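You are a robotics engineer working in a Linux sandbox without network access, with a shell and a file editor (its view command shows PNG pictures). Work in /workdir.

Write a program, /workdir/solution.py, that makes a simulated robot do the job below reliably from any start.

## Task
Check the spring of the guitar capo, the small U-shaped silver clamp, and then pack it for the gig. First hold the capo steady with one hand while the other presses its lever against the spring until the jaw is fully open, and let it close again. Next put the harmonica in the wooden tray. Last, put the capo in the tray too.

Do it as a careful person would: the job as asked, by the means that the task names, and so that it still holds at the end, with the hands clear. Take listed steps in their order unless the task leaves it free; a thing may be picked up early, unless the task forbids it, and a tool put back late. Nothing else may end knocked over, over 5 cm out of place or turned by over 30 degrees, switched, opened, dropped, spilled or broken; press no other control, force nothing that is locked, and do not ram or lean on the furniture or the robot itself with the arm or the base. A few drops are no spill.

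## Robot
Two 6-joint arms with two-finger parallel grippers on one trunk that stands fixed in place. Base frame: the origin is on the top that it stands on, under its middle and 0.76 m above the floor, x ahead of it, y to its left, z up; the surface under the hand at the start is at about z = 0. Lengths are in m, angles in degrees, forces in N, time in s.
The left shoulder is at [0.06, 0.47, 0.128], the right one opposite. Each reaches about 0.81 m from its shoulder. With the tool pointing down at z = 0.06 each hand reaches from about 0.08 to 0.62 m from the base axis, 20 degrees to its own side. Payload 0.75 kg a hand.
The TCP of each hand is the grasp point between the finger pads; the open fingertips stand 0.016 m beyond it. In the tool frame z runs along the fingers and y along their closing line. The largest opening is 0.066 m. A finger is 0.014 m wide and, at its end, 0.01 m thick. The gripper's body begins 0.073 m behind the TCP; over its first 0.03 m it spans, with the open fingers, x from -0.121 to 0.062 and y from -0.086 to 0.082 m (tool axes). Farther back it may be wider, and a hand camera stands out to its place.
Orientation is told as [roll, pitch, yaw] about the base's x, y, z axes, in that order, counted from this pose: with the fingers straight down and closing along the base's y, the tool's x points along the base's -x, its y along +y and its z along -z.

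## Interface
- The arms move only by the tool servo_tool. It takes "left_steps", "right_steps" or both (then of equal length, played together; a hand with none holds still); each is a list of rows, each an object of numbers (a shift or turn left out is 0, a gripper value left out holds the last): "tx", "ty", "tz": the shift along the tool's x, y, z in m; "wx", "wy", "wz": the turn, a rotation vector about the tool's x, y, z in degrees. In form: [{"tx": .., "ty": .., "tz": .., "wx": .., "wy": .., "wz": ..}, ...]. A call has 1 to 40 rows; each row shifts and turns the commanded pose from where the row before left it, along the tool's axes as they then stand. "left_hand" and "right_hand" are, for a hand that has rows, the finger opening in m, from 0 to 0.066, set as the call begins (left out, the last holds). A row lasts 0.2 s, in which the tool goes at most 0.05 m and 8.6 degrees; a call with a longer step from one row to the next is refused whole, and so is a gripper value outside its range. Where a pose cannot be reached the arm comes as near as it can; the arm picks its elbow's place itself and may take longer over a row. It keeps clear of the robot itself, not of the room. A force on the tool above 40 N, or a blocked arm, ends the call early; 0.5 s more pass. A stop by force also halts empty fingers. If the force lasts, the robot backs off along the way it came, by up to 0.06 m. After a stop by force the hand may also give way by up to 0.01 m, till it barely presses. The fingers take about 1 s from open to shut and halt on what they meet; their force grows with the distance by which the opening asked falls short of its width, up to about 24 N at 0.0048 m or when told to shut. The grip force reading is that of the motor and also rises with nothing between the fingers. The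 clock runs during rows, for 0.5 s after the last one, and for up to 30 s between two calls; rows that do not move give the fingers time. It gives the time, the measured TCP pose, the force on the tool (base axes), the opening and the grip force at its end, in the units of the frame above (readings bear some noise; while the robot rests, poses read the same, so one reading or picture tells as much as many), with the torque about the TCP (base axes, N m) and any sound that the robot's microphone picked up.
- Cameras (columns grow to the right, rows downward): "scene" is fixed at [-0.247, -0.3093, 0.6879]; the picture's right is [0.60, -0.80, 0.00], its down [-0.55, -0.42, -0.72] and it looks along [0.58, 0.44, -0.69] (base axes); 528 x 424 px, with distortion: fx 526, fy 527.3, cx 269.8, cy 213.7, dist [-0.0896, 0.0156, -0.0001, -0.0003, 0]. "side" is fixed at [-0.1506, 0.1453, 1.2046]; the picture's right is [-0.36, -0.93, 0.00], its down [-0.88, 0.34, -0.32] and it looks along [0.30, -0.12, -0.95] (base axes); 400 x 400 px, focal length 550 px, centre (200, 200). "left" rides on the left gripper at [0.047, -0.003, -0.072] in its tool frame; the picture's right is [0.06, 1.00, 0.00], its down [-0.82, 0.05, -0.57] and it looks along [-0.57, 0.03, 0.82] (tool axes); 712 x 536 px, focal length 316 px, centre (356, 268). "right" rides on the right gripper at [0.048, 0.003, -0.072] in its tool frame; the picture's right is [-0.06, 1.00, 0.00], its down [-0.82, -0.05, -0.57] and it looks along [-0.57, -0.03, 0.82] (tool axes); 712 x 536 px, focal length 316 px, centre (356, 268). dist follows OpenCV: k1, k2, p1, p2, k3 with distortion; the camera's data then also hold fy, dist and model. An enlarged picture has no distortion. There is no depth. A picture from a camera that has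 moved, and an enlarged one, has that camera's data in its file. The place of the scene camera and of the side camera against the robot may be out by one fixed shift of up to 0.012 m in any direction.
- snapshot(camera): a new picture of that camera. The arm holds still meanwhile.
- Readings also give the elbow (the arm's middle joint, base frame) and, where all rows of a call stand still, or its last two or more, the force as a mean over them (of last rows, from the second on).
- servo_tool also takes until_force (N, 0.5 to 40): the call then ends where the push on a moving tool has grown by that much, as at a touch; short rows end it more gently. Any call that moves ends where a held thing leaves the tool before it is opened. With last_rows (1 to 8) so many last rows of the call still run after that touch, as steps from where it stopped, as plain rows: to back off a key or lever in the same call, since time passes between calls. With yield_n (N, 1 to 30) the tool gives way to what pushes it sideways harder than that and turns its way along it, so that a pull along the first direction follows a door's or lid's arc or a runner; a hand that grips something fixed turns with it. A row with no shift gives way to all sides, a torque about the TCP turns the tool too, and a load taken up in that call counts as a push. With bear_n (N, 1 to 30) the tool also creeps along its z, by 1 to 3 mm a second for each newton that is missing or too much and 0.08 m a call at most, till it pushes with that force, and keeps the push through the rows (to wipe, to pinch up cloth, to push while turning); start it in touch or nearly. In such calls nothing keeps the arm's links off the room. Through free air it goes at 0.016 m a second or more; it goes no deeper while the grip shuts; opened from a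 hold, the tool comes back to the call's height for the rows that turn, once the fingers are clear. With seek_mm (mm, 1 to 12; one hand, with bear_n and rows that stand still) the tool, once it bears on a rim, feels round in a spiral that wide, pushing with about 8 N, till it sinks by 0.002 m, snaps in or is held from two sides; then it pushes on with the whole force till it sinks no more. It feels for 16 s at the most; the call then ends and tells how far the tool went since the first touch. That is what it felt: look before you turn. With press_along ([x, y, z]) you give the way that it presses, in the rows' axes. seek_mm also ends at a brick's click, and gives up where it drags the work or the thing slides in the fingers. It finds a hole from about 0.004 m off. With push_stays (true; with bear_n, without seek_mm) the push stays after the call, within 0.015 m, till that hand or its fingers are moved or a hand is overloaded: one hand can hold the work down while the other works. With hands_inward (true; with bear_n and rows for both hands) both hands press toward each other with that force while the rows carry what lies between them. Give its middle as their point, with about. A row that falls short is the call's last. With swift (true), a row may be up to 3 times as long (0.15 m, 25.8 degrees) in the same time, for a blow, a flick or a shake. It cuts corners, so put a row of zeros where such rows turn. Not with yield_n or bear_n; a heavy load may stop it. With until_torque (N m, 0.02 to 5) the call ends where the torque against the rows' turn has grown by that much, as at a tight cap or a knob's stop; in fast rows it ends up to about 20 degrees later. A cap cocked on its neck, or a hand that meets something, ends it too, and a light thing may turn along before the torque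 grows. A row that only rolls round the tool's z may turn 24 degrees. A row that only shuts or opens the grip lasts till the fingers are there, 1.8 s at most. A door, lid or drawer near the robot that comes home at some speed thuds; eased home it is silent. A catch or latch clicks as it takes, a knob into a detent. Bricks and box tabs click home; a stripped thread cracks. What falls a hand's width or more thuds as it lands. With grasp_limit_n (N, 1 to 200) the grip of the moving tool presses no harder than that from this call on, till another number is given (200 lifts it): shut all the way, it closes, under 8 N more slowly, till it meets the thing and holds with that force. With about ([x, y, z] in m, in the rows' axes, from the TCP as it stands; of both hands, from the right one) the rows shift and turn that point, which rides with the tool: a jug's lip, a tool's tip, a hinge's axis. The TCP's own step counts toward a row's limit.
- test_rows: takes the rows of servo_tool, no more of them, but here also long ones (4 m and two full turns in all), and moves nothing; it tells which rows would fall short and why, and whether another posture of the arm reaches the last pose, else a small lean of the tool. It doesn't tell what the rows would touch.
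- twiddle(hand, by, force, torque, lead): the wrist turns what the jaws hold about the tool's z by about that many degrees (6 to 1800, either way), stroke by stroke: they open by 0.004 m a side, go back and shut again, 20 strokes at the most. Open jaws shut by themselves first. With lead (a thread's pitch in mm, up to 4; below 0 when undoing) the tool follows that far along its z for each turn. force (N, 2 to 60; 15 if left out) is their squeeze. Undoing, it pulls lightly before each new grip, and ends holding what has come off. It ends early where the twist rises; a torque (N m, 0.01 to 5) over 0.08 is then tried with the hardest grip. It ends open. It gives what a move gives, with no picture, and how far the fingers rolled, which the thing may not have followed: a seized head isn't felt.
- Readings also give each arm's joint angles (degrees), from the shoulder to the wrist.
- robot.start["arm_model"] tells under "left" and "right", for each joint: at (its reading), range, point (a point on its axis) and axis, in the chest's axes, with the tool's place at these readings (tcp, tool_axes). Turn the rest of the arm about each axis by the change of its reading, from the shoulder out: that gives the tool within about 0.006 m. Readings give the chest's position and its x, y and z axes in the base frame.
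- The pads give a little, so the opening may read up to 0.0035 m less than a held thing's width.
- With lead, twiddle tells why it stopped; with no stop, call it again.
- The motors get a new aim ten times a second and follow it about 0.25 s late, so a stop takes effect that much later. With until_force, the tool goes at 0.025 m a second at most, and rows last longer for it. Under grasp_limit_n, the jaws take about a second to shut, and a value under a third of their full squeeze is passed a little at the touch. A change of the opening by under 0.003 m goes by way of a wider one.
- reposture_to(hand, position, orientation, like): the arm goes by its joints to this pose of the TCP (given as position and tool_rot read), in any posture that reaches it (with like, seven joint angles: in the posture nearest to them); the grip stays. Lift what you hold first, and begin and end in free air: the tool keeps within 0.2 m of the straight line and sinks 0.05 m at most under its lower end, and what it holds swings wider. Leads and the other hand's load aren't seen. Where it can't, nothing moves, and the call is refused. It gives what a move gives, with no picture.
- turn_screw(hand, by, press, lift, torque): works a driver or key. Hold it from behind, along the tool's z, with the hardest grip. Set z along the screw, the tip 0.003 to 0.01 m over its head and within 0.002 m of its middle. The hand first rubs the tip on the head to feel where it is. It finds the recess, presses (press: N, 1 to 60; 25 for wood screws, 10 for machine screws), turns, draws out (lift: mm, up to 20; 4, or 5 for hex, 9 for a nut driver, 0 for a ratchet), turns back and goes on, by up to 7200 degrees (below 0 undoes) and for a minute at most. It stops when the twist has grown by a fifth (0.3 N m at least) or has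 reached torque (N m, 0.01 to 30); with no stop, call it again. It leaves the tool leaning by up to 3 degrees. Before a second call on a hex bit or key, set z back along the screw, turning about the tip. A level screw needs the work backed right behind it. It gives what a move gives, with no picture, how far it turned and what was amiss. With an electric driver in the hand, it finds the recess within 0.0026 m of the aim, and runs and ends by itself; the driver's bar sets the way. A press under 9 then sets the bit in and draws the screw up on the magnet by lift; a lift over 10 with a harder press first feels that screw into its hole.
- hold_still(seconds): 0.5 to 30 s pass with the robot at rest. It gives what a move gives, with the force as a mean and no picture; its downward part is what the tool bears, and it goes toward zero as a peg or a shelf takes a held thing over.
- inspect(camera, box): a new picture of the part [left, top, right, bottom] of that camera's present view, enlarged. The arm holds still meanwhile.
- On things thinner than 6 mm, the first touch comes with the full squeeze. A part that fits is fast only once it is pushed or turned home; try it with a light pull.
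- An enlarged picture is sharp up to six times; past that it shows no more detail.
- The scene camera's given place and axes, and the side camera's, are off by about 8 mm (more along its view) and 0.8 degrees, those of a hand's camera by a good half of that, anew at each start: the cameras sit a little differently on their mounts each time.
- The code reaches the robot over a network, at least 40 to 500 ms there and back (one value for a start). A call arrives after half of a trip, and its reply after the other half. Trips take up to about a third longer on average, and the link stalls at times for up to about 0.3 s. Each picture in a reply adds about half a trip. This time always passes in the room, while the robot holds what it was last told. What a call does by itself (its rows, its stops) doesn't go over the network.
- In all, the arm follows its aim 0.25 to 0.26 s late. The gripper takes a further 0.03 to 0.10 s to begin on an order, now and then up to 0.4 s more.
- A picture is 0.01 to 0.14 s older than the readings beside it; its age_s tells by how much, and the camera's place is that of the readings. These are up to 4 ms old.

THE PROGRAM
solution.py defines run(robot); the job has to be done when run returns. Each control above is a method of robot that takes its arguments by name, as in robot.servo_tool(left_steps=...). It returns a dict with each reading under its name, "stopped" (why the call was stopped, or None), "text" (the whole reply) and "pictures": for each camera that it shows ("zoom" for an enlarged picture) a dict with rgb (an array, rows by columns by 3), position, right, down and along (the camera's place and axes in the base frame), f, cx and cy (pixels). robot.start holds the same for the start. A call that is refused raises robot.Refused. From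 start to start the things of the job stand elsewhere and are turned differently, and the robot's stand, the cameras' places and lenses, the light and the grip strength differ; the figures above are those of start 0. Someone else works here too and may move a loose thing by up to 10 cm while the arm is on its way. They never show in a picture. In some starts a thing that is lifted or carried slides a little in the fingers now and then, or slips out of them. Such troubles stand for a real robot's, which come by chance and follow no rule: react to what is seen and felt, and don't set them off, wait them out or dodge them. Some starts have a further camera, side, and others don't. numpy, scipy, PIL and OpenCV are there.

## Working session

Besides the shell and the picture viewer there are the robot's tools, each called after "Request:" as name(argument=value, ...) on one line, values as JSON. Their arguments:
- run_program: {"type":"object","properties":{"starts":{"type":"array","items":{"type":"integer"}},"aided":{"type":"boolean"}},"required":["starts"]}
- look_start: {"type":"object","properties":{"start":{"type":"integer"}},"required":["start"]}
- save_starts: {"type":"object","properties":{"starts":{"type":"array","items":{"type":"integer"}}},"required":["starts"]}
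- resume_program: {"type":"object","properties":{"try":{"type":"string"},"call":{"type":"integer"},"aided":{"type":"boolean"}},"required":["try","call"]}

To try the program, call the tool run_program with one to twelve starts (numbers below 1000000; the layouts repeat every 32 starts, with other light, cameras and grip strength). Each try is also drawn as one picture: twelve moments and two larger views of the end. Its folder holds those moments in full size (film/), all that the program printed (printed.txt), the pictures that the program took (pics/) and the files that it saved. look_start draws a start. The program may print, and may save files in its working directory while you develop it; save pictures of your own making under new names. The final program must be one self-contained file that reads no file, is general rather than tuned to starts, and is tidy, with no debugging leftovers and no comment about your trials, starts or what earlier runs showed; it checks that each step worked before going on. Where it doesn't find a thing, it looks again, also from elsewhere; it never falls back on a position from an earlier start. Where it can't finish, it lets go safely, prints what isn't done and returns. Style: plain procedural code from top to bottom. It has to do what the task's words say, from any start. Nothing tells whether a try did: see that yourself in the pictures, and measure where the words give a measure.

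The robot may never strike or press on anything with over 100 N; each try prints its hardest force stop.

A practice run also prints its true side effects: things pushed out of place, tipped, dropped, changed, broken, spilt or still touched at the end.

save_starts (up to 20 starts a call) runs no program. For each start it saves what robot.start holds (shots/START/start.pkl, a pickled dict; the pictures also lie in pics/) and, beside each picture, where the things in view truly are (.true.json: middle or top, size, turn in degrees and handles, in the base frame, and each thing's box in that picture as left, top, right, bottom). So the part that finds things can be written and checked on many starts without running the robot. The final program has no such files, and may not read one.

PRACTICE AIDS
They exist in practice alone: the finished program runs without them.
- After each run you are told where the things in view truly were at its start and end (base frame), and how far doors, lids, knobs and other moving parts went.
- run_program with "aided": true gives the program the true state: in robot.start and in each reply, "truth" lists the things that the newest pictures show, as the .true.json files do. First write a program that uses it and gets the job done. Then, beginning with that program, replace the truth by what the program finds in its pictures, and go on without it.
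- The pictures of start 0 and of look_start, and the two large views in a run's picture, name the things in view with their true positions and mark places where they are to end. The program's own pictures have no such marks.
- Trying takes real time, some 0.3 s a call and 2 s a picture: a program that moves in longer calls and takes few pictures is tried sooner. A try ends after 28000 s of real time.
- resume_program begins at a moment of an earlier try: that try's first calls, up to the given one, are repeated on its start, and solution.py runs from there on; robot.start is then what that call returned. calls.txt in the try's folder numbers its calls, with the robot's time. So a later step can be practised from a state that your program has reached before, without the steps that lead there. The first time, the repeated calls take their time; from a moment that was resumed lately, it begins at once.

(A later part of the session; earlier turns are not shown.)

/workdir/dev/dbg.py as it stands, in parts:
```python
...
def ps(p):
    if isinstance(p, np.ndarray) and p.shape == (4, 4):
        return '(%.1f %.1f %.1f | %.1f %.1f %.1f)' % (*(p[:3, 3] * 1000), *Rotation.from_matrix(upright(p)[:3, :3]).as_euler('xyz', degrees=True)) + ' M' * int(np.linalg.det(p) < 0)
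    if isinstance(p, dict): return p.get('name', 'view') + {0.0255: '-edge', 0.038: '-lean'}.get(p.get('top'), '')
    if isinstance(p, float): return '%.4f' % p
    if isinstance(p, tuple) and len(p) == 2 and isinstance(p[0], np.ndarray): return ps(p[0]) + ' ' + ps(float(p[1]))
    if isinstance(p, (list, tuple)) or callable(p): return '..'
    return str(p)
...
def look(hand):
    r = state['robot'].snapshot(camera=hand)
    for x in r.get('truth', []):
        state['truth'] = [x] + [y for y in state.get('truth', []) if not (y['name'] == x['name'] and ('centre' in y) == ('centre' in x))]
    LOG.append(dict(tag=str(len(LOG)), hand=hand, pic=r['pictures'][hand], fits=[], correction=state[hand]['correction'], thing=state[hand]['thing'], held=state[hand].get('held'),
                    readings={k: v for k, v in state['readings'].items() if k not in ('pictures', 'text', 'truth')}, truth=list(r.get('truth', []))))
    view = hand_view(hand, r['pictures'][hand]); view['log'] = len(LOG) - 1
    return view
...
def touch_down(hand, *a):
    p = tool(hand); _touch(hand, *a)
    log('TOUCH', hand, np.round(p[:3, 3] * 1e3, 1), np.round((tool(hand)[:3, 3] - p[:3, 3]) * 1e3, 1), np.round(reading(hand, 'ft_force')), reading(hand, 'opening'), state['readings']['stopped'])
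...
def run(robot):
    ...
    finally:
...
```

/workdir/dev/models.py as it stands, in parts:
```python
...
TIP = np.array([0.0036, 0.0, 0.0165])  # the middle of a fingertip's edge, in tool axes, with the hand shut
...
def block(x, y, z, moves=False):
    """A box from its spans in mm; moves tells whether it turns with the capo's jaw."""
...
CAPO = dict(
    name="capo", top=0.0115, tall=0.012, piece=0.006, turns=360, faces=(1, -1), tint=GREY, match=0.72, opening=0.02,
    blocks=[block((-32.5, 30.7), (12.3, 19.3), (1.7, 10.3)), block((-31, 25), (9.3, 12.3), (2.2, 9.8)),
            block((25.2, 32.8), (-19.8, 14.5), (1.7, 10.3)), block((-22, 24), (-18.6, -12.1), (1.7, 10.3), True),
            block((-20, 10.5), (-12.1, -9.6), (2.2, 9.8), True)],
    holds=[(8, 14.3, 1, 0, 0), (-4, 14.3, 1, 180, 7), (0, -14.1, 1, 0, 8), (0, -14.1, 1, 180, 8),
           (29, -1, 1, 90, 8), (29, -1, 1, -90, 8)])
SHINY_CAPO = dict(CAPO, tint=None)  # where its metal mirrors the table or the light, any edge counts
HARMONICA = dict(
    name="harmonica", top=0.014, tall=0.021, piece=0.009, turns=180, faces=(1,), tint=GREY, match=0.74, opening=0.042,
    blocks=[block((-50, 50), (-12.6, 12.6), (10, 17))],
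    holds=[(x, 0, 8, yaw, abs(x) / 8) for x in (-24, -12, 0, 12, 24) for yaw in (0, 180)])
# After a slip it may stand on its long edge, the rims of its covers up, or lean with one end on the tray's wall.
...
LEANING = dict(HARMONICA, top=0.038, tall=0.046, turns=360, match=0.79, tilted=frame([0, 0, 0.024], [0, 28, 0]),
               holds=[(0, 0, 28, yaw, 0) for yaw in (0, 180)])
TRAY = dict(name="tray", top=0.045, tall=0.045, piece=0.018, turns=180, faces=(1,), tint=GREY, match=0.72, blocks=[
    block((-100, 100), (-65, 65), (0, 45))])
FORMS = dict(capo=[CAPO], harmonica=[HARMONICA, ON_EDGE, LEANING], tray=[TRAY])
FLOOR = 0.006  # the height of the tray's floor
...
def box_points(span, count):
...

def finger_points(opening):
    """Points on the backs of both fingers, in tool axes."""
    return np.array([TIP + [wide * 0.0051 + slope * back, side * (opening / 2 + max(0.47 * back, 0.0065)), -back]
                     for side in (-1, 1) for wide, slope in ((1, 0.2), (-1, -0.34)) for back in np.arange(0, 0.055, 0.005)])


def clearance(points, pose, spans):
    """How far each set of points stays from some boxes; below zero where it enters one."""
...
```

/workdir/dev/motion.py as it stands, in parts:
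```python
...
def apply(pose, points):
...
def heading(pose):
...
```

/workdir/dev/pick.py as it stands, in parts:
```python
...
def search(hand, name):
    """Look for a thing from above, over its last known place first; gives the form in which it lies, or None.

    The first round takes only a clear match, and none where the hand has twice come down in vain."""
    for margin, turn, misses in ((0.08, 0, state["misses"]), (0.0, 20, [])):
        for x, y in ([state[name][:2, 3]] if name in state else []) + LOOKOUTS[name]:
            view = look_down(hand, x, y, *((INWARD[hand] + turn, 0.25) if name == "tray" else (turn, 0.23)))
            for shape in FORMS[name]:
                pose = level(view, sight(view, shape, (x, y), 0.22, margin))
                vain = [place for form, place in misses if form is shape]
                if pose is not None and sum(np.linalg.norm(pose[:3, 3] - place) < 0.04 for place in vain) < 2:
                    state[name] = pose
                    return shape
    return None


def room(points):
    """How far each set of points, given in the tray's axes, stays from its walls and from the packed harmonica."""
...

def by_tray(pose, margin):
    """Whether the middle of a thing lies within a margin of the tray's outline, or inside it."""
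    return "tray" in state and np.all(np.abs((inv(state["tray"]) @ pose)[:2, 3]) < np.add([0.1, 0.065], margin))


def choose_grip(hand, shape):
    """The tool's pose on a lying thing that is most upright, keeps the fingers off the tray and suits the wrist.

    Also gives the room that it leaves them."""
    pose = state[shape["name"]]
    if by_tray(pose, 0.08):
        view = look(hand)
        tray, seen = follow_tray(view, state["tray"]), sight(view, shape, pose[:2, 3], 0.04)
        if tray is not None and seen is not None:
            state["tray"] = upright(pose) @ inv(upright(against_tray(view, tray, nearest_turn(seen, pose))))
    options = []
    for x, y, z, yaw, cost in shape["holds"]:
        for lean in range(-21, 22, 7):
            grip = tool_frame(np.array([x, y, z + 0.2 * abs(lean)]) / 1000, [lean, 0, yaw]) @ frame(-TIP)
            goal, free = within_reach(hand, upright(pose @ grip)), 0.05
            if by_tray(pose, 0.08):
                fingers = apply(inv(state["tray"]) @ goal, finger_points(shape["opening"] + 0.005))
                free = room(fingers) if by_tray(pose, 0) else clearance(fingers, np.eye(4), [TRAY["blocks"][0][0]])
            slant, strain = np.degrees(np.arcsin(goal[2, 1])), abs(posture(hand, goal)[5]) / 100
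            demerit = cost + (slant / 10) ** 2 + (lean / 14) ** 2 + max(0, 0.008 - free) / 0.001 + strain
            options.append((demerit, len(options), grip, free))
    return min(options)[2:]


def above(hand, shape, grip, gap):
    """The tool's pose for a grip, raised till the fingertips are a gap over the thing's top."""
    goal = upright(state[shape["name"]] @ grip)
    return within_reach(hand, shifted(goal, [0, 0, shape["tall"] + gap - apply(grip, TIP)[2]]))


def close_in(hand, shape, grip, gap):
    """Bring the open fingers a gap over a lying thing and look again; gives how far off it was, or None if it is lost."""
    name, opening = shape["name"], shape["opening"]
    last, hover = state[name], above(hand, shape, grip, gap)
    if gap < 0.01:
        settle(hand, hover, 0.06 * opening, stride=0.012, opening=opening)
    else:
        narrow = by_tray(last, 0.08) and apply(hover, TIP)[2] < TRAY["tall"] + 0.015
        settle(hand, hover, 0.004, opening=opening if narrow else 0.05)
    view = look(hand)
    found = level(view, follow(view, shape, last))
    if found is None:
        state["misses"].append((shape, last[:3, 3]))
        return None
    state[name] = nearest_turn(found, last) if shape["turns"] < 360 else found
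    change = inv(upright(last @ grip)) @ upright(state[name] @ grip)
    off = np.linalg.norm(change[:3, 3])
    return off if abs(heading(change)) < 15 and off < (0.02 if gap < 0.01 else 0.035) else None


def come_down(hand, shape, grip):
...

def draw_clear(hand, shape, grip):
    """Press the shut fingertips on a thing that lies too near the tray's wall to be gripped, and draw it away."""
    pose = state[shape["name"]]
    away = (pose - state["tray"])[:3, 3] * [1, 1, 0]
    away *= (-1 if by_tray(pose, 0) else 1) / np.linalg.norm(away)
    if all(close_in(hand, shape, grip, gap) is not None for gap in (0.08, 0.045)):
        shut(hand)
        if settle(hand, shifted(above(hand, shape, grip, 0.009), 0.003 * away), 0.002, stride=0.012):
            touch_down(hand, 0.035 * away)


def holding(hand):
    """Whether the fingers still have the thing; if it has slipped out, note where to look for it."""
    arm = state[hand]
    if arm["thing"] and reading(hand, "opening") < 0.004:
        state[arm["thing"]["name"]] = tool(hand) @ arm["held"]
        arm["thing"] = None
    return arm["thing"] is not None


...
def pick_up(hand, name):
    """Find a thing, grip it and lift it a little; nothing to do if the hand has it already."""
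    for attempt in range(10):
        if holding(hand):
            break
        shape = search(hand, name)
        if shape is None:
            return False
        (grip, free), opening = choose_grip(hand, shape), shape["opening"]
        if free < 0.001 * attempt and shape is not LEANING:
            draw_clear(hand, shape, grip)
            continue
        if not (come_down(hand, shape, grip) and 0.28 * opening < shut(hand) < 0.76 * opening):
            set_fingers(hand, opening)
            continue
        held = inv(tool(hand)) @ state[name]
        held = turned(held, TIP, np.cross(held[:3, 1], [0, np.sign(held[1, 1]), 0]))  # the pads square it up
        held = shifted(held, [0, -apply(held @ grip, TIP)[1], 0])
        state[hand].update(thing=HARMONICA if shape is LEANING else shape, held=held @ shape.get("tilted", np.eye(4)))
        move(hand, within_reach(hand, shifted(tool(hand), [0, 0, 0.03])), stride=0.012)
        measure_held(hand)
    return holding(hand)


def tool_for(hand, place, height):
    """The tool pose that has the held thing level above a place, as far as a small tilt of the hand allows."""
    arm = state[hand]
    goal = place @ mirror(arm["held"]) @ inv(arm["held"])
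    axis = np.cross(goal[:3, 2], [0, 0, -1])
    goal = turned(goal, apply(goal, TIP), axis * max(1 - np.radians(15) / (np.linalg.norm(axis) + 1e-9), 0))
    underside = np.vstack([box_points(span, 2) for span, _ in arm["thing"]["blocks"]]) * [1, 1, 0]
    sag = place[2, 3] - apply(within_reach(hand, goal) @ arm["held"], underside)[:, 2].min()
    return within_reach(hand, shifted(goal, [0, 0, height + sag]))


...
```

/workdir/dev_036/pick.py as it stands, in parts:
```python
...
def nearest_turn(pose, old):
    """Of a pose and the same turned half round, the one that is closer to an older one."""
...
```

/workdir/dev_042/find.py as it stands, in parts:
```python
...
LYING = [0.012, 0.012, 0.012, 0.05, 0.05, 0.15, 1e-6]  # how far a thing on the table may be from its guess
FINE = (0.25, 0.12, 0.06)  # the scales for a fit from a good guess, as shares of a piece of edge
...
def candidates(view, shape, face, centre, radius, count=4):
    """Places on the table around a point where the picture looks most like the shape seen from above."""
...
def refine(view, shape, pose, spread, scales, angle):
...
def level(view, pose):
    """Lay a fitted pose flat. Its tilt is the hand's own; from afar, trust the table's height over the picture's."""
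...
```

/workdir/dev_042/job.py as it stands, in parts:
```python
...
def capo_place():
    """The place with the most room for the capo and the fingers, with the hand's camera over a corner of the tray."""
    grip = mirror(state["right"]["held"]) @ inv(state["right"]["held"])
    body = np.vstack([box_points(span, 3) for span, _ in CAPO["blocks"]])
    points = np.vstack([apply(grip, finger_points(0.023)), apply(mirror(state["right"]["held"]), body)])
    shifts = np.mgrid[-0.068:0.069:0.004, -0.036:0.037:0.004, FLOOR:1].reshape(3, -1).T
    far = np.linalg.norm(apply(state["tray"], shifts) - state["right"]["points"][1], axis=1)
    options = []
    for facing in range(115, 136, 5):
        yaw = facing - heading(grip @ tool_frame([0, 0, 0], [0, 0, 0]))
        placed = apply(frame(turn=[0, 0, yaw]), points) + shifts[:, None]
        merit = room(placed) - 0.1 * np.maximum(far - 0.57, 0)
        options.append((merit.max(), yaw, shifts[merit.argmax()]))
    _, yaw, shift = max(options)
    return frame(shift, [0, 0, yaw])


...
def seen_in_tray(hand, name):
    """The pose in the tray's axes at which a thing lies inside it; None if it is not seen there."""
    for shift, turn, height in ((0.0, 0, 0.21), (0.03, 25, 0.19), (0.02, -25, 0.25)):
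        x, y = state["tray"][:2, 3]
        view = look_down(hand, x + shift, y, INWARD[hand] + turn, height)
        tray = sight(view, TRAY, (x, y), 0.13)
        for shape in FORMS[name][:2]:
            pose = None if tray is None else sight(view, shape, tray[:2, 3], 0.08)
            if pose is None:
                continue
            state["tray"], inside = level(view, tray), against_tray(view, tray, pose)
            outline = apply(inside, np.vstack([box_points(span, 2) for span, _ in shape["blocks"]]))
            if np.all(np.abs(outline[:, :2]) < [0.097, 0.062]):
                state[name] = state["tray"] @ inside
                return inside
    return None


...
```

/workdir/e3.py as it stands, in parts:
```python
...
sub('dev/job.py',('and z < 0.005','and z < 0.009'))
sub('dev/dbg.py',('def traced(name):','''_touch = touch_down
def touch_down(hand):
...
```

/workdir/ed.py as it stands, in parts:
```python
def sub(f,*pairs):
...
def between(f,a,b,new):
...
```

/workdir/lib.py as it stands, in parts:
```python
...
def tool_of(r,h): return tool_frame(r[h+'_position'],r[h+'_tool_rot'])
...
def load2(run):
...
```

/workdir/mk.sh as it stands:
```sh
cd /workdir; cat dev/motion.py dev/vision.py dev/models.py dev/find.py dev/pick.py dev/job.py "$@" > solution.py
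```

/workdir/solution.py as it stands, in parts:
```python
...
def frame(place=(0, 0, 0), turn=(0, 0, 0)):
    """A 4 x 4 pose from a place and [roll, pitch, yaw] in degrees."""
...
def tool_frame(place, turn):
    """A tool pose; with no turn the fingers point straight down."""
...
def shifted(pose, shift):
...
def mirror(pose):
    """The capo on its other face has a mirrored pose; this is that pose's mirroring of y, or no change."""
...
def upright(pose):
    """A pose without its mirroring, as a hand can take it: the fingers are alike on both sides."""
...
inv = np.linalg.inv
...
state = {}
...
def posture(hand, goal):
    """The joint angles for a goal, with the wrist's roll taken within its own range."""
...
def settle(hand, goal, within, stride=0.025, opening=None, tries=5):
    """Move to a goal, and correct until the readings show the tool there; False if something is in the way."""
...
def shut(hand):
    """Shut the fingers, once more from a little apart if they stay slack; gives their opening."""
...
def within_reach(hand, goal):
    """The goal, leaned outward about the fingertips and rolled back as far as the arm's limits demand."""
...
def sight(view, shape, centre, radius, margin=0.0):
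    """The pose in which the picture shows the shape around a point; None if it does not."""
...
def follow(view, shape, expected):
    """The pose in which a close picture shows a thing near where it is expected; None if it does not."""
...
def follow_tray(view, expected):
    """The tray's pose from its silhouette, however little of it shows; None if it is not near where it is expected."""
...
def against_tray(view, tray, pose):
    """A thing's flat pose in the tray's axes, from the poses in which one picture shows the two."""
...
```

View /workdir/pics/m.png

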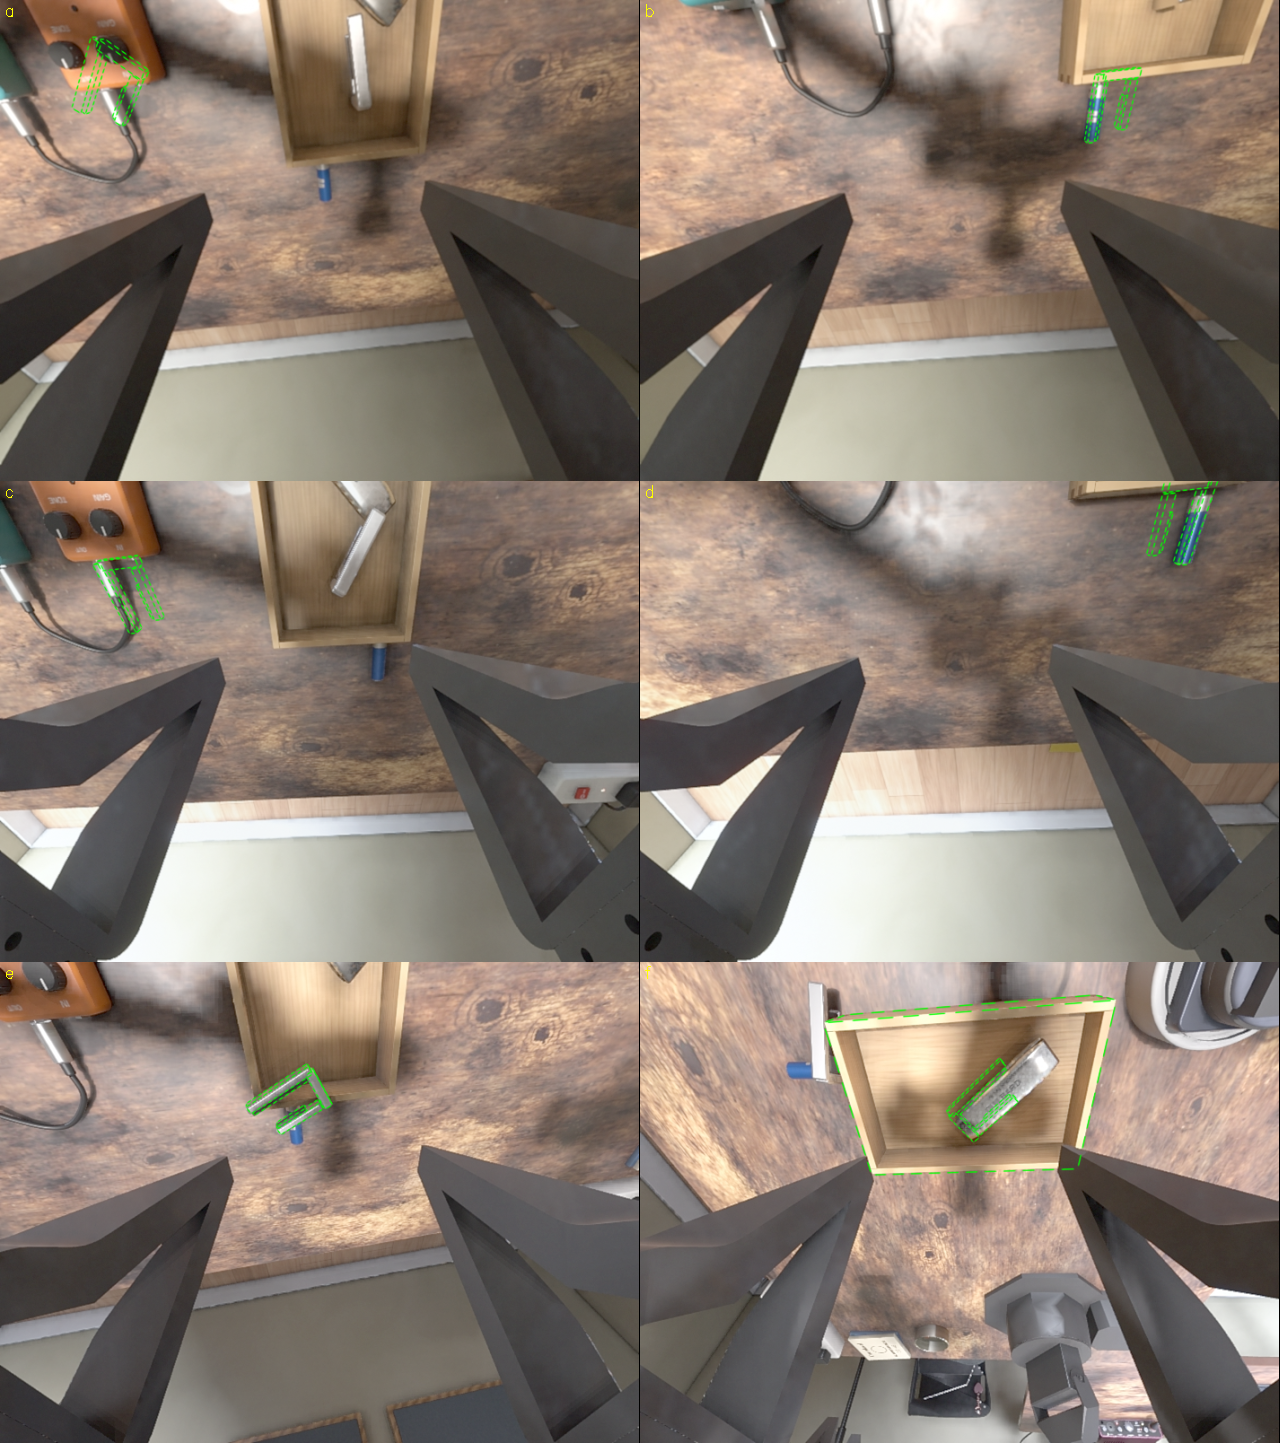

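```bash
cd /workdir; cat > t67.py <<'EOF'
exec(open('lib.py').read())
import sys
from multiprocessing import Pool
cv2.setNumThreads(1)
ST = dict(CAPO, top=0.0385, tall=0.039, faces=(1,), blocks=[block((-32.5, 32.8), (-4.6, 4.6), (29, 38.5)), block((25.2, 32.8), (-4.6, 4.6), (1, 29)), block((-22, 25), (-4.6, 4.6), (1, 10))])
def job(run):
    out=[]
    for l in load2(run):
        if l['hand']!='right' or l['thing']: continue
        T=tool_of(l['readings'],'right')
        if T[2,3]<0.18: continue
        v=l['view']; c=apply(T,[-0.03,0,0])[:2]
        g=candidates(v,ST,1,c,0.22,4)
        fits=[refine(v,ST,p,LYING,(0.5,*FINE),0) for p in g]
        t=[x for x in l['truth'] if x['name']=='guitar capo' and 'centre' in x]
        t=t[0] if t else None
        out.append((run[5:],l['tag'],t and (t['centre'],t['yaw']),[(np.round(level(v,f[0])[:2,3]*1e3).astype(int).tolist(),round(heading(f[0])),round(float(f[2]),2),round(float(f[3]),2)) for f in sorted(fits,key=lambda f:-f[2])[:2]]))
        if len(out)>15: break
    return out
if __name__=='__main__':
    with Pool(4) as p:
        for o in p.map(job,['runs/044_start1','runs/044_start17','runs/044_start3']):
            for x in o: print(*x)
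EOF
nproc; time python t67.py | cut -c1-170
```

```text
2
044_start1 14 ([0.468, -0.086, 0.006], 108.0) [([490, -73], 112, 0.64, 1.0), ([328, -12], 180, 0.62, 1.0)]
044_start1 19 ([0.245, 0.036, 0.025], 6.0) [([238, 45], 8, 0.97, 1.0), ([244, 43], -172, 0.85, 1.0)]
044_start1 20 ([0.245, 0.036, 0.025], 6.0) [([328, -8], 179, 0.61, 1.0), ([333, -2], 1, 0.54, 1.0)]
044_start1 21 ([0.245, 0.036, 0.025], 6.0) [([564, -36], 90, 0.42, 0.89), ([475, -44], 101, 0.4, 1.0)]
044_start1 22 ([0.245, 0.036, 0.025], 6.0) [([399, 23], -141, 0.46, 1.0), ([396, -22], 123, 0.4, 1.0)]
044_start1 23 ([0.245, 0.036, 0.025], 6.0) [([245, 29], 12, 0.85, 1.0), ([224, 23], -172, 0.83, 1.0)]
044_start1 24 ([0.245, 0.036, 0.025], 6.0) [([251, 37], 8, 1.0, 1.0), ([254, 47], -172, 0.84, 1.0)]
044_start1 25 ([0.245, 0.036, 0.025], 6.0) [([368, -55], 107, 0.32, 1.0), ([367, -53], -67, 0.3, 0.87)]
044_start1 26 ([0.245, 0.036, 0.025], 6.0) [([501, 353], 90, 0.31, 1.0), ([529, 327], 8, 0.3, 1.0)]
044_start1 27 ([0.245, 0.036, 0.025], 6.0) [([238, 38], 8, 0.97, 1.0), ([239, 37], -172, 0.86, 1.0)]
044_start1 28 ([0.245, 0.036, 0.025], 6.0) [([224, 61], 8, 0.88, 0.89), ([230, 40], -172, 0.83, 0.89)]
044_start1 29 ([0.245, 0.036, 0.025], 6.0) [([225, 59], 8, 0.88, 0.89), ([235, 40], -171, 0.82, 0.96)]
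044_start1 31 ([0.245, 0.036, 0.025], 6.0) [([250, 64], 8, 0.98, 1.0), ([212, 88], 2, 0.83, 1.0)]
044_start1 32 ([0.245, 0.036, 0.025], 6.0) [([329, -9], 180, 0.61, 1.0), ([332, 1], 1, 0.54, 1.0)]
044_start1 33 ([0.245, 0.036, 0.025], 6.0) [([566, -38], 90, 0.43, 0.89), ([564, -46], -90, 0.38, 1.0)]
044_start1 34 ([0.245, 0.036, 0.025], 6.0) [([400, 23], -141, 0.44, 1.0), ([391, 30], -126, 0.43, 1.0)]
044_start17 12 ([0.399, 0.004, 0.006], -113.0) [([299, 11], 1, 0.66, 0.86), ([289, 8], -3, 0.6, 0.86)]
044_start17 13 ([0.399, 0.004, 0.006], -113.0) [([436, -10], 66, 0.86, 1.0), ([437, -6], 66, 0.85, 1.0)]
044_start17 18 ([0.415, -0.067, 0.006], 127.0) [([228, -142], 179, 0.63, 1.0), ([226, -152], 0, 0.58, 1.0)]
044_start17 23 ([0.198, 0.043, 0.025], -30.0) [([191, 67], -30, 0.96, 1.0), ([194, 67], 149, 0.86, 1.0)]
044_start17 24 ([0.198, 0.043, 0.025], -30.0) [([316, 63], 179, 0.63, 1.0), ([295, 78], 1, 0.62, 0.86)]
044_start17 25 ([0.198, 0.043, 0.025], -30.0) [([521, -50], -91, 0.37, 0.95), ([525, -329], -91, 0.28, 0.63)]
044_start17 26 ([0.198, 0.043, 0.025], -30.0) [([686, 201], -96, 0.15, 1.0), ([682, 174], -95, 0.14, 1.0)]
044_start17 27 ([0.198, 0.043, 0.025], -30.0) [([188, 63], -32, 0.92, 1.0), ([189, 57], 149, 0.89, 1.0)]
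044_start17 28 ([0.198, 0.043, 0.025], -30.0) [([201, 65], -31, 0.98, 1.0), ([173, -159], 86, 0.61, 0.81)]
044_start17 29 ([0.198, 0.043, 0.025], -30.0) [([499, -337], 89, 0.39, 1.0), ([504, -343], -89, 0.36, 1.0)]
044_start17 30 ([0.198, 0.043, 0.025], -30.0) [([468, 361], -90, 0.31, 1.0), ([495, 339], 8, 0.31, 1.0)]
044_start17 31 ([0.198, 0.043, 0.025], -30.0) [([190, 59], -30, 0.98, 1.0), ([191, 60], 149, 0.9, 1.0)]
044_start17 32 ([0.198, 0.043, 0.025], -30.0) [([317, 69], -177, 0.67, 0.87), ([301, 63], -5, 0.61, 1.0)]
044_start17 33 ([0.198, 0.043, 0.025], -30.0) [([525, -51], 90, 0.42, 1.0), ([521, -53], -90, 0.38, 1.0)]
044_start17 34 ([0.198, 0.043, 0.025], -30.0) [([491, -140], -91, 0.35, 1.0), ([508, -6], 89, 0.35, 1.0)]
044_start17 35 ([0.198, 0.043, 0.025], -30.0) [([200, -171], -1, 0.72, 1.0), ([189, -174], -170, 0.71, 1.0)]
044_start3 17 ([0.445, -0.07, 0.006], 54.0) [([378, -54], 51, 0.91, 1.0), ([402, -73], -126, 0.64, 1.0)]
044_start3 22 ([0.265, 0.044, 0.051], 116.0) [([217, 14], -63, 0.93, 1.0), ([236, 24], 116, 0.73, 1.0)]
044_start3 23 ([0.265, 0.044, 0.051], 116.0) [([218, 13], -64, 0.93, 1.0), ([235, 25], 116, 0.86, 1.0)]
044_start3 25 ([0.265, 0.044, 0.051], 116.0) [([226, 20], -64, 0.94, 1.0), ([244, 25], 116, 0.88, 1.0)]
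044_start3 26 ([0.265, 0.044, 0.051], 116.0) [([228, 17], -64, 0.96, 1.0), ([230, 9], 117, 0.93, 1.0)]
044_start3 28 ([0.265, 0.044, 0.051], 116.0) [([240, 26], 116, 0.91, 1.0), ([223, 18], -63, 0.9, 1.0)]
044_start3 29 ([0.265, 0.044, 0.051], 116.0) [([279, 38], -4, 0.56, 0.66), ([282, 37], -30, 0.51, 0.65)]
044_start3 30 ([0.265, 0.044, 0.051], 116.0) [([715, -156], -89, 0.39, 1.0), ([712, -37], 92, 0.39, 1.0)]
044_start3 31 ([0.265, 0.044, 0.051], 116.0) [([492, 14], 93, 0.38, 1.0), ([634, 156], -89, 0.36, 1.0)]
044_start3 32 ([0.265, 0.044, 0.051], 116.0) [([261, 34], 116, 0.69, 0.96), ([270, 51], -64, 0.67, 1.0)]
044_start3 33 ([0.265, 0.044, 0.051], 116.0) [([260, 39], 116, 0.77, 1.0), ([259, 37], -64, 0.73, 1.0)]
044_start3 34 ([0.265, 0.044, 0.051], 116.0) [([663, -154], -90, 0.37, 1.0), ([667, -205], -91, 0.36, 1.0)]
044_start3 35 ([0.265, 0.044, 0.051], 116.0) [([478, 348], -83, 0.53, 1.0), ([465, 331], 19, 0.42, 1.0)]
044_start3 36 ([0.265, 0.044, 0.051], 116.0) [([219, 19], -64, 0.93, 1.0), ([234, 26], 117, 0.93, 1.0)]
044_start3 37 ([0.265, 0.044, 0.051], 116.0) [([236, 25], 117, 0.92, 1.0), ([236, 29], -64, 0.83, 1.0)]
044_start3 39 ([0.265, 0.044, 0.051], 116.0) [([229, 15], 117, 0.96, 1.0), ([227, 20], -64, 0.91, 1.0)]
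real	0m38.767s
user	1m8.161s
sys	0m6.881s
```

```bash
cd /workdir; sed -i 's/^ST = .*/ST = dict(CAPO, top=0.0385, tall=0.039, faces=(1,), turns=180, blocks=[block((-32.5, 32.5), (-4.6, 4.6), (29, 38.5)), block((-25, 25), (-4.6, 4.6), (1, 10))])/' t67.py; python t67.py | cut -c1-170 | awk '{print}' | grep -v "0\.[0-5][0-9]*, [01]\.[0-9]*), (" | head -40
```

```text
044_start1 19 ([0.245, 0.036, 0.025], 6.0) [([250, 43], 9, 0.95, 1.0), ([300, -140], 7, 0.65, 1.0)]
044_start1 23 ([0.245, 0.036, 0.025], 6.0) [([236, 26], 10, 0.88, 1.0), ([238, -238], 177, 0.67, 1.0)]
044_start1 24 ([0.245, 0.036, 0.025], 6.0) [([248, 37], 8, 1.0, 1.0), ([250, -153], 160, 0.61, 1.0)]
044_start1 27 ([0.245, 0.036, 0.025], 6.0) [([252, 38], 9, 0.96, 1.0), ([334, 6], 2, 0.58, 1.0)]
044_start1 28 ([0.245, 0.036, 0.025], 6.0) [([242, 43], 11, 0.91, 0.96), ([363, -9], 3, 0.56, 0.81)]
044_start1 29 ([0.245, 0.036, 0.025], 6.0) [([243, 38], 11, 0.85, 0.88), ([364, -9], 3, 0.56, 0.82)]
044_start1 31 ([0.245, 0.036, 0.025], 6.0) [([250, 63], -172, 0.98, 1.0), ([250, 63], 8, 0.98, 1.0)]
044_start1 32 ([0.245, 0.036, 0.025], 6.0) [([275, -162], 1, 0.64, 0.65), ([363, -5], 2, 0.52, 1.0)]
044_start17 12 ([0.399, 0.004, 0.006], -113.0) [([368, 31], 65, 0.84, 0.74), ([302, 16], 0, 0.68, 1.0)]
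044_start17 13 ([0.399, 0.004, 0.006], -113.0) [([436, -8], 66, 0.79, 1.0), ([521, -47], 89, 0.41, 0.94)]
044_start17 18 ([0.415, -0.067, 0.006], 127.0) [([227, -150], -1, 0.63, 1.0), ([222, -144], 180, 0.57, 1.0)]
044_start17 23 ([0.198, 0.043, 0.025], -30.0) [([205, 57], 151, 0.88, 1.0), ([234, -133], -1, 0.73, 1.0)]
044_start17 24 ([0.198, 0.043, 0.025], -30.0) [([290, 82], 180, 0.63, 0.85), ([299, 76], 2, 0.58, 0.73)]
044_start17 27 ([0.198, 0.043, 0.025], -30.0) [([203, 46], 152, 0.97, 1.0), ([194, -154], 6, 0.66, 1.0)]
044_start17 28 ([0.198, 0.043, 0.025], -30.0) [([206, 61], 149, 0.98, 1.0), ([225, -148], 5, 0.55, 1.0)]
044_start17 31 ([0.198, 0.043, 0.025], -30.0) [([200, 54], 150, 0.93, 1.0), ([281, 58], 178, 0.63, 1.0)]
044_start17 32 ([0.198, 0.043, 0.025], -30.0) [([317, 65], 179, 0.62, 0.86), ([315, 75], -177, 0.62, 0.85)]
044_start17 35 ([0.198, 0.043, 0.025], -30.0) [([191, -171], 11, 0.71, 0.85), ([235, -160], 8, 0.59, 1.0)]
044_start3 17 ([0.445, -0.07, 0.006], 54.0) [([400, -76], 54, 0.7, 1.0), ([281, 32], 178, 0.62, 0.69)]
044_start3 22 ([0.265, 0.044, 0.051], 116.0) [([238, 23], 116, 0.86, 1.0), ([252, -124], 177, 0.67, 1.0)]
044_start3 23 ([0.265, 0.044, 0.051], 116.0) [([236, 23], 116, 0.85, 1.0), ([252, -124], 177, 0.68, 1.0)]
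044_start3 25 ([0.265, 0.044, 0.051], 116.0) [([229, 18], 116, 0.93, 1.0), ([278, 32], 153, 0.72, 1.0)]
044_start3 26 ([0.265, 0.044, 0.051], 116.0) [([231, 12], 117, 0.92, 1.0), ([277, 31], 154, 0.75, 1.0)]
044_start3 28 ([0.265, 0.044, 0.051], 116.0) [([242, 25], 117, 0.91, 1.0), ([274, 29], 157, 0.76, 1.0)]
044_start3 29 ([0.265, 0.044, 0.051], 116.0) [([284, 22], 9, 0.63, 0.6), ([301, 35], 177, 0.51, 1.0)]
044_start3 32 ([0.265, 0.044, 0.051], 116.0) [([256, 40], 115, 0.75, 1.0), ([215, -152], -5, 0.71, 1.0)]
044_start3 33 ([0.265, 0.044, 0.051], 116.0) [([259, 33], 116, 0.76, 1.0), ([131, -102], 90, 0.61, 1.0)]
044_start3 36 ([0.265, 0.044, 0.051], 116.0) [([236, 26], 117, 0.92, 1.0), ([269, 45], 116, 0.8, 1.0)]
044_start3 37 ([0.265, 0.044, 0.051], 116.0) [([238, 23], 117, 0.91, 1.0), ([292, 45], 143, 0.66, 1.0)]
044_start3 39 ([0.265, 0.044, 0.051], 116.0) [([227, 20], 116, 0.95, 1.0), ([274, 31], 158, 0.76, 1.0)]
```

```bash
cd /workdir; cat > /tmp/e.py <<'EOF'
exec(open('ed.py').read())
sub('dev/models.py',
('''SHINY_CAPO = dict(CAPO, tint=None)  # where its metal mirrors the table or the light, any edge counts
''','''SHINY_CAPO = dict(CAPO, tint=None)  # where its metal mirrors the table or the light, any edge counts
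# After a slip it may stand on its long edge, one arm of the U above the other.
STANDING = dict(CAPO, top=0.0385, tall=0.039, turns=180, faces=(1,), match=0.8, holds=[(0, 0, 39, yaw, 0) for yaw in (0, 180)],
                blocks=[block((-32.5, 32.5), (-4.6, 4.6), (29, 38.5)), block((-25, 25), (-4.6, 4.6), (1, 10))])
'''),
('FORMS = dict(capo=[CAPO],','FORMS = dict(capo=[CAPO, STANDING],'))
between('dev/pick.py','def by_tray(','def above(','''def by_tray(pose, margin):
    """Whether the middle of a thing lies within a margin of the tray's outline, or inside it."""
    return "tray" in state and np.all(np.abs((inv(state["tray"]) @ pose)[:2, 3]) < np.add([0.1, 0.065], margin))


def room_around(pose, points):
    """How far points stay from the tray and its load, on that side of its walls where a thing lies."""
    if not by_tray(pose, 0.08):
        return 0.05
    points = apply(inv(state["tray"]), points)
    return room(points) if by_tray(pose, 0) else clearance(points, np.eye(4), [TRAY["blocks"][0][0]])


def choose_grip(hand, shape):
    """The tool's pose on a lying thing that is most upright, keeps the fingers off the tray and suits the wrist.

    Also gives the room that it leaves the fingers."""
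    pose = state[shape["name"]]
    if by_tray(pose, 0.08):
        view = look(hand)
        tray, seen = follow_tray(view, state["tray"]), sight(view, shape, pose[:2, 3], 0.04)
        if tray is not None and seen is not None:
            state["tray"] = upright(pose) @ inv(upright(against_tray(view, tray, nearest_turn(seen, pose))))
    fingers, options = finger_points(shape["opening"] + 0.005), []
    for x, y, z, yaw, cost in shape["holds"]:
        for lean in range(-21, 22, 7):
            grip = tool_frame(np.array([x, y, z + 0.2 * abs(lean)]) / 1000, [lean, 0, yaw]) @ frame(-TIP)
            goal = within_reach(hand, upright(pose @ grip))
            free = room_around(pose, apply(goal, fingers))
            slant, strain = np.degrees(np.arcsin(goal[2, 1])), abs(posture(hand, goal)[5]) / 100
            demerit = cost + (slant / 10) ** 2 + (lean / 14) ** 2 + max(0, 0.008 - free) / 0.001 + strain
            options.append((demerit, len(options), grip, free))
    return min(options)[2:]


''')
between('dev/pick.py','def draw_clear(','def holding(','''def draw_clear(hand, shape, grip):
    """Press the shut fingertips on a thing and draw it to its freer side: off the tray's wall, or over onto its face."""
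    pose = state[shape["name"]]
    across, body = 0.035 * (pose @ grip)[:3, 1] * [1, 1, 0], apply(pose, outline(shape))
    way = max(across, -across, key=lambda shift: room_around(pose, (body + shift) * [1, 1, 0]))
    if all(close_in(hand, shape, grip, gap) is not None for gap in (0.08, 0.045)):
        shut(hand)
        if settle(hand, shifted(above(hand, shape, grip, 0.009), 0.07 * way), 0.002, stride=0.012):
            touch_down(hand, way)


''')
sub('dev/pick.py',
('''    found = level(view, follow(view, shape, last))
    if found is None:
        state["misses"].append((shape, last[:3, 3]))
        return None
    state[name] = nearest_turn(found, last) if shape["turns"] < 360 else found
    change = inv(upright(last @ grip)) @ upright(state[name] @ grip)
    off = np.linalg.norm(change[:3, 3])
    return off if abs(heading(change)) < 15 and off < (0.02 if gap < 0.01 else 0.035) else None
''','''    found = level(view, follow(view, shape, last))
    if found is not None:
        state[name] = nearest_turn(found, last) if shape["turns"] < 360 else found
        change = inv(upright(last @ grip)) @ upright(state[name] @ grip)
        off = np.linalg.norm(change[:3, 3])
        if abs(heading(change)) < 15 and off < (0.02 if gap < 0.01 else 0.035):
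            return off
    state["misses"].append((shape, last[:3, 3]))
    return None
'''),
('''            for shape in FORMS[name]:
''','''            for shape in FORMS[name] if name in state else FORMS[name][:1]:
'''),
('''        if free < 0.001 * attempt and shape is not LEANING:
''','''        if shape is STANDING or (free < 0.001 * attempt and shape is not LEANING):
'''),
('''    underside = np.vstack([box_points(span, 2) for span, _ in arm["thing"]["blocks"]]) * [1, 1, 0]
    sag = place[2, 3] - apply(within_reach(hand, goal) @ arm["held"], underside)[:, 2].min()
''','''    sag = place[2, 3] - apply(within_reach(hand, goal) @ arm["held"], outline(arm["thing"]) * [1, 1, 0])[:, 2].min()
'''))
sub('dev/models.py',
('''def finger_points(opening):''','''def shape_points(shape):
    return np.vstack([box_points(span, 3) for span, _ in shape["blocks"]])


def finger_points(opening):'''))
s=open('dev/pick.py').read().replace('outline(shape)','shape_points(shape)').replace('outline(arm["thing"])','shape_points(arm["thing"])');open('dev/pick.py','w').write(s)
sub('dev/job.py',
('''    body = np.vstack([box_points(span, 3) for span, _ in CAPO["blocks"]])
    points = np.vstack([apply(grip, finger_points(0.023)), apply(mirror(state["right"]["held"]), body)])
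''','''    points = np.vstack([apply(grip, finger_points(0.023)), apply(mirror(state["right"]["held"]), shape_points(CAPO))])
'''),
('''            outline = apply(inside, np.vstack([box_points(span, 2) for span, _ in shape["blocks"]]))
            if np.all(np.abs(outline[:, :2]) < [0.097, 0.062]):
''','''            if np.all(np.abs(apply(inside, shape_points(shape))[:, :2]) < [0.097, 0.062]):
'''))
s=open('dev/dbg.py').read().replace("{0.0255: '-edge', 0.038: '-lean'}","{0.0255: '-edge', 0.038: '-lean', 0.0385: '-stand'}");open('dev/dbg.py','w').write(s)
EOF
python /tmp/e.py;  sh mk.sh dev/dbg.py dev/drop2.py; python -c "import ast;ast.parse(open('solution.py').read())"
```

```text
(no output)
```

```bash
cd /workdir; python - <<'EOF'
exec(open('ed.py').read())
sub('dev/pick.py',('(body + shift) * [1, 1, 0])','body + shift)'))
EOF
sh mk.sh dev/dbg.py dev/drop2.py; python -c "import ast;ast.parse(open('solution.py').read())"
```

```text
(no output)
```

Request:
run_program(starts=[1,3,17], aided=true)

```text
start 1: the program ran to its end; ended at 529 s after 206 calls; force stops 0; side effects: none; picture: runs/045_start1/film.png
truly, at the start (base frame, m): guitar capo middle [0.468, -0.086, 0.006], turned 108.0 degrees; capo jaw middle [0.481, -0.082, 0.006], turned to -0.0 degrees (shut 0.0, open 25.0); harmonica middle [0.155, 0.224, 0.011], turned 52.0 degrees; wooden tray top [0.22, 0.03, 0.006], turned 0.0 degrees; drive gain knob middle [0.216, -0.148, 0.043], turned to 135.0 degrees (shut 0.0, open 270.0); drive tone knob middle [0.216, -0.182, 0.043], turned to 135.0 degrees (shut 0.0, open 270.0); patch lead plug middle [0.249, -0.181, 0.018], turned -90.0 degrees; patch lead middle [0.308, -0.225, 0.011]; echo time knob middle [0.216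, -0.268, 0.043], turned to 135.0 degrees (shut 0.0, open 270.0); patch lead plug middle [0.249, -0.269, 0.018], turned -90.0 degrees; drive pedal middle [0.18, -0.165, 0.018], turned -90.0 degrees; aa battery middle [0.35, 0.0, 0.007], turned 0.0 degrees; echo mix knob middle [0.216, -0.302, 0.043], turned to 135.0 degrees (shut 0.0, open 270.0); echo pedal middle [0.18, -0.285, 0.018], turned -90.0 degrees; wooden tray middle [0.22, 0.03, 0.023], turned 0.0 degrees; power strip switch middle [0.552, 0.365, 0.04], turned to 12.0 degrees (shut -12.0, open 12.0)
truly, at the end (base frame, m): guitar capo middle [0.273, 0.016, 0.012], turned 128.0 degrees; capo jaw middle [0.284, 0.024, 0.012], turned to -0.0 degrees (shut 0.0, open 25.0); harmonica middle [0.184, 0.021, 0.017], turned -141.0 degrees; wooden tray top [0.22, 0.023, 0.006], turned -2.0 degrees; patch lead middle [0.308, -0.225, 0.011]; patch lead plug middle [0.249, -0.269, 0.018], turned -90.0 degrees; echo time knob middle [0.216, -0.268, 0.043], turned to 135.0 degrees (shut 0.0, open 270.0); patch lead plug middle [0.249, -0.181, 0.018], turned -90.0 degrees; echo mix knob middle [0.216, -0.302, 0.043], turned to 135.0 degrees (shut 0.0, open 270.0); drive tone knob middle [0.216, -0.182, 0.043], turned to 135.0 degrees (shut 0.0, open 270.0); drive gain knob middle [0.216, -0.148, 0.043], turned to 135.0 degrees (shut 0.0, open 270.0); pick tin middle [0.32, 0.52, 0.012], turned 0.0 degrees; echo pedal middle [0.18, -0.285, 0.018], turned -90.0 degrees; guitar pick middle [0.305, 0.519, 0.005], turned 0.0 degrees; guitar pick middle [0.335, 0.521, 0.005], turned -180.0 degrees; drive pedal middle [0.18, -0.165, 0.018], turned -90.0 degrees
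truly, parts that move: capo jaw turns from 0 (shut) to 25 (open) degrees: -0 at the start, -0 to -0 on the way, -0 at the end; drive gain knob turns from 0 (shut) to 270 (open) degrees: 135 at the start, 135 to 135 on the way, 135 at the end; drive tone knob turns from 0 (shut) to 270 (open) degrees: 135 at the start, 135 to 135 on the way, 135 at the end; echo time knob turns from 0 (shut) to 270 (open) degrees: 135 at the start, 135 to 135 on the way, 135 at the end; echo mix knob turns from 0 (shut) to 270 (open) degrees: 135 at the start, 135 to 135 on the way, 135 at the end; power strip switch turns from -12 (shut) to 12 (open) degrees: 12 at the start, 12 to 12 on the way, 12 at the end; echo pedal footswitch slides from 0 (shut) to 2 (open) mm: -0 at the start, -0 to -0 on the way, -0 at the end; drive pedal footswitch slides from 0 (shut) to 2 (open) mm: -0 at the start, -0 to -0 on the way, -0 at the end
All done.

start 3: the program ran to its end; ended at 271 s after 132 calls; force stops 0; side effects: none; picture: runs/045_start3/film.png
truly, at the start (base frame, m): guitar capo middle [0.445, -0.07, 0.006], turned 54.0 degrees; capo jaw middle [0.456, -0.079, 0.006], turned to -0.0 degrees (shut 0.0, open 25.0); harmonica middle [0.165, 0.334, 0.011], turned 173.0 degrees; wooden tray top [0.17, 0.08, 0.006], turned 0.0 degrees; patch lead middle [0.258, -0.175, 0.011]; patch lead plug middle [0.199, -0.131, 0.018], turned -90.0 degrees; drive gain knob middle [0.166, -0.098, 0.043], turned to 135.0 degrees (shut 0.0, open 270.0); drive tone knob middle [0.166, -0.132, 0.043], turned to 135.0 degrees (shut 0.0, open 270.0); aa battery middle [0.3, 0.05, 0.007], turned 0.0 degrees; patch lead plug middle [0.199, -0.219, 0.018], turned -90.0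 degrees; echo time knob middle [0.166, -0.218, 0.043], turned to 135.0 degrees (shut 0.0, open 270.0); power strip switch middle [0.502, 0.415, 0.04], turned to 12.0 degrees (shut -12.0, open 12.0); drive pedal middle [0.13, -0.115, 0.018], turned -90.0 degrees; echo mix knob middle [0.166, -0.252, 0.043], turned to 135.0 degrees (shut 0.0, open 270.0); wooden tray middle [0.17, 0.08, 0.023], turned 0.0 degrees; echo pedal middle [0.13, -0.235, 0.018], turned -90.0 degrees
truly, at the end (base frame, m): guitar capo middle [0.224, 0.071, 0.012], turned 114.0 degrees; capo jaw middle [0.212, 0.065, 0.012], turned to -0.0 degrees (shut 0.0, open 25.0); harmonica middle [0.143, 0.076, 0.017], turned -139.0 degrees; wooden tray top [0.174, 0.08, 0.006], turned -1.0 degrees; patch lead middle [0.258, -0.175, 0.011]; patch lead plug middle [0.199, -0.219, 0.018], turned -90.0 degrees; echo mix knob middle [0.166, -0.252, 0.043], turned to 135.0 degrees (shut 0.0, open 270.0); echo time knob middle [0.166, -0.218, 0.043], turned to 135.0 degrees (shut 0.0, open 270.0); power strip switch middle [0.502, 0.415, 0.04], turned to 12.0 degrees (shut -12.0, open 12.0); patch lead plug middle [0.199, -0.131, 0.018], turned -90.0 degrees; drive tone knob middle [0.166, -0.132, 0.043], turned to 135.0 degrees (shut 0.0, open 270.0); drive gain knob middle [0.166, -0.098, 0.043], turned to 135.0 degrees (shut 0.0, open 270.0); echo pedal middle [0.13, -0.235, 0.018], turned -90.0 degrees; pick tin middle [0.27, 0.57, 0.012], turned 0.0 degrees; guitar pick middle [0.285, 0.571, 0.005], turned -180.0 degrees; guitar pick middle [0.255, 0.569, 0.005], turned 0.0 degrees
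truly, parts that move: capo jaw turns from 0 (shut) to 25 (open) degrees: -0 at the start, -0 to -0 on the way, -0 at the end; drive gain knob turns from 0 (shut) to 270 (open) degrees: 135 at the start, 135 to 135 on the way, 135 at the end; drive tone knob turns from 0 (shut) to 270 (open) degrees: 135 at the start, 135 to 135 on the way, 135 at the end; echo time knob turns from 0 (shut) to 270 (open) degrees: 135 at the start, 135 to 135 on the way, 135 at the end; power strip switch turns from -12 (shut) to 12 (open) degrees: 12 at the start, 12 to 12 on the way, 12 at the end; echo mix knob turns from 0 (shut) to 270 (open) degrees: 135 at the start, 135 to 135 on the way, 135 at the end; drive pedal footswitch slides from 0 (shut) to 2 (open) mm: -0 at the start, -0 to -0 on the way, -0 at the end; echo pedal footswitch slides from 0 (shut) to 2 (open) mm: -0 at the start, -0 to -0 on the way, -0 at the end
All done.

start 17: the program ran to its end; ended at 857 s after 313 calls; force stops 0; side effects: battery was pushed out of place; car box was pushed out of place; picture: runs/045_start17/film.png
truly, at the start (base frame, m): guitar capo middle [0.399, 0.004, 0.006], turned -113.0 degrees; capo jaw middle [0.386, 0.01, 0.006], turned to -0.0 degrees (shut 0.0, open 25.0); harmonica middle [0.256, 0.232, 0.011], turned 151.0 degrees; wooden tray top [0.17, 0.03, 0.006], turned 0.0 degrees; aa battery middle [0.3, 0.0, 0.007], turned 0.0 degrees; drive gain knob middle [0.166, -0.148, 0.043], turned to 135.0 degrees (shut 0.0, open 270.0); patch lead plug middle [0.199, -0.181, 0.018], turned -90.0 degrees; wooden tray middle [0.17, 0.03, 0.023], turned 0.0 degrees; patch lead middle [0.258, -0.225, 0.011]; drive tone knob middle [0.166, -0.182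, 0.043], turned to 135.0 degrees (shut 0.0, open 270.0); drive pedal middle [0.13, -0.165, 0.018], turned -90.0 degrees; patch lead plug middle [0.199, -0.269, 0.018], turned -90.0 degrees; power strip switch middle [0.502, 0.365, 0.04], turned to 12.0 degrees (shut -12.0, open 12.0); drive pedal footswitch middle [0.094, -0.165, 0.046], slid to -0.0 (shut 0.0, open 0.002); echo pedal middle [0.13, -0.285, 0.018], turned -90.0 degrees; guitar pick middle [0.285, 0.521, 0.005], turned -180.0 degrees
truly, at the end (base frame, m): guitar capo middle [0.195, -0.006, 0.023], turned -117.0 degrees; capo jaw middle [0.185, -0.001, 0.033], turned to -0.0 degrees (shut 0.0, open 25.0); harmonica middle [0.135, -0.034, 0.017], turned -136.0 degrees; wooden tray top [0.17, -0.033, 0.006], turned 2.0 degrees; patch lead middle [0.258, -0.225, 0.011]; patch lead plug middle [0.199, -0.269, 0.018], turned -90.0 degrees; aa battery middle [0.296, 0.492, 0.007], turned 47.0 degrees; power strip switch middle [0.502, 0.365, 0.04], turned to 12.0 degrees (shut -12.0, open 12.0); patch lead plug middle [0.199, -0.181, 0.018], turned -90.0 degrees; echo time knob middle [0.166, -0.268, 0.043], turned to 135.0 degrees (shut 0.0, open 270.0); echo mix knob middle [0.166, -0.302, 0.043], turned to 135.0 degrees (shut 0.0, open 270.0); drive tone knob middle [0.166, -0.182, 0.043], turned to 135.0 degrees (shut 0.0, open 270.0); guitar pick middle [0.284, 0.523, 0.005], turned 180.0 degrees; pick tin middle [0.269, 0.524, 0.012], turned 0.0 degrees; drive gain knob middle [0.166, -0.148, 0.043], turned to 135.0 degrees (shut 0.0, open 270.0); echo pedal middle [0.13, -0.285, 0.018], turned -90.0 degrees
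truly, parts that move: capo jaw turns from 0 (shut) to 25 (open) degrees: -0 at the start, -0 to -0 on the way, -0 at the end; drive gain knob turns from 0 (shut) to 270 (open) degrees: 135 at the start, 135 to 135 on the way, 135 at the end; drive tone knob turns from 0 (shut) to 270 (open) degrees: 135 at the start, 135 to 135 on the way, 135 at the end; power strip switch turns from -12 (shut) to 12 (open) degrees: 12 at the start, 12 to 12 on the way, 12 at the end; drive pedal footswitch slides from 0 (shut) to 2 (open) mm: -0 at the start, -0 to -0 on the way, -0 at the end; echo time knob turns from 0 (shut) to 270 (open) degrees: 135 at the start, 135 to 135 on the way, 135 at the end; echo mix knob turns from 0 (shut) to 270 (open) degrees: 135 at the start, 135 to 135 on the way, 135 at the end; echo pedal footswitch slides from 0 (shut) to 2 (open) mm: -0 at the start, -0 to -0 on the way, -0 at the end
All done.
```

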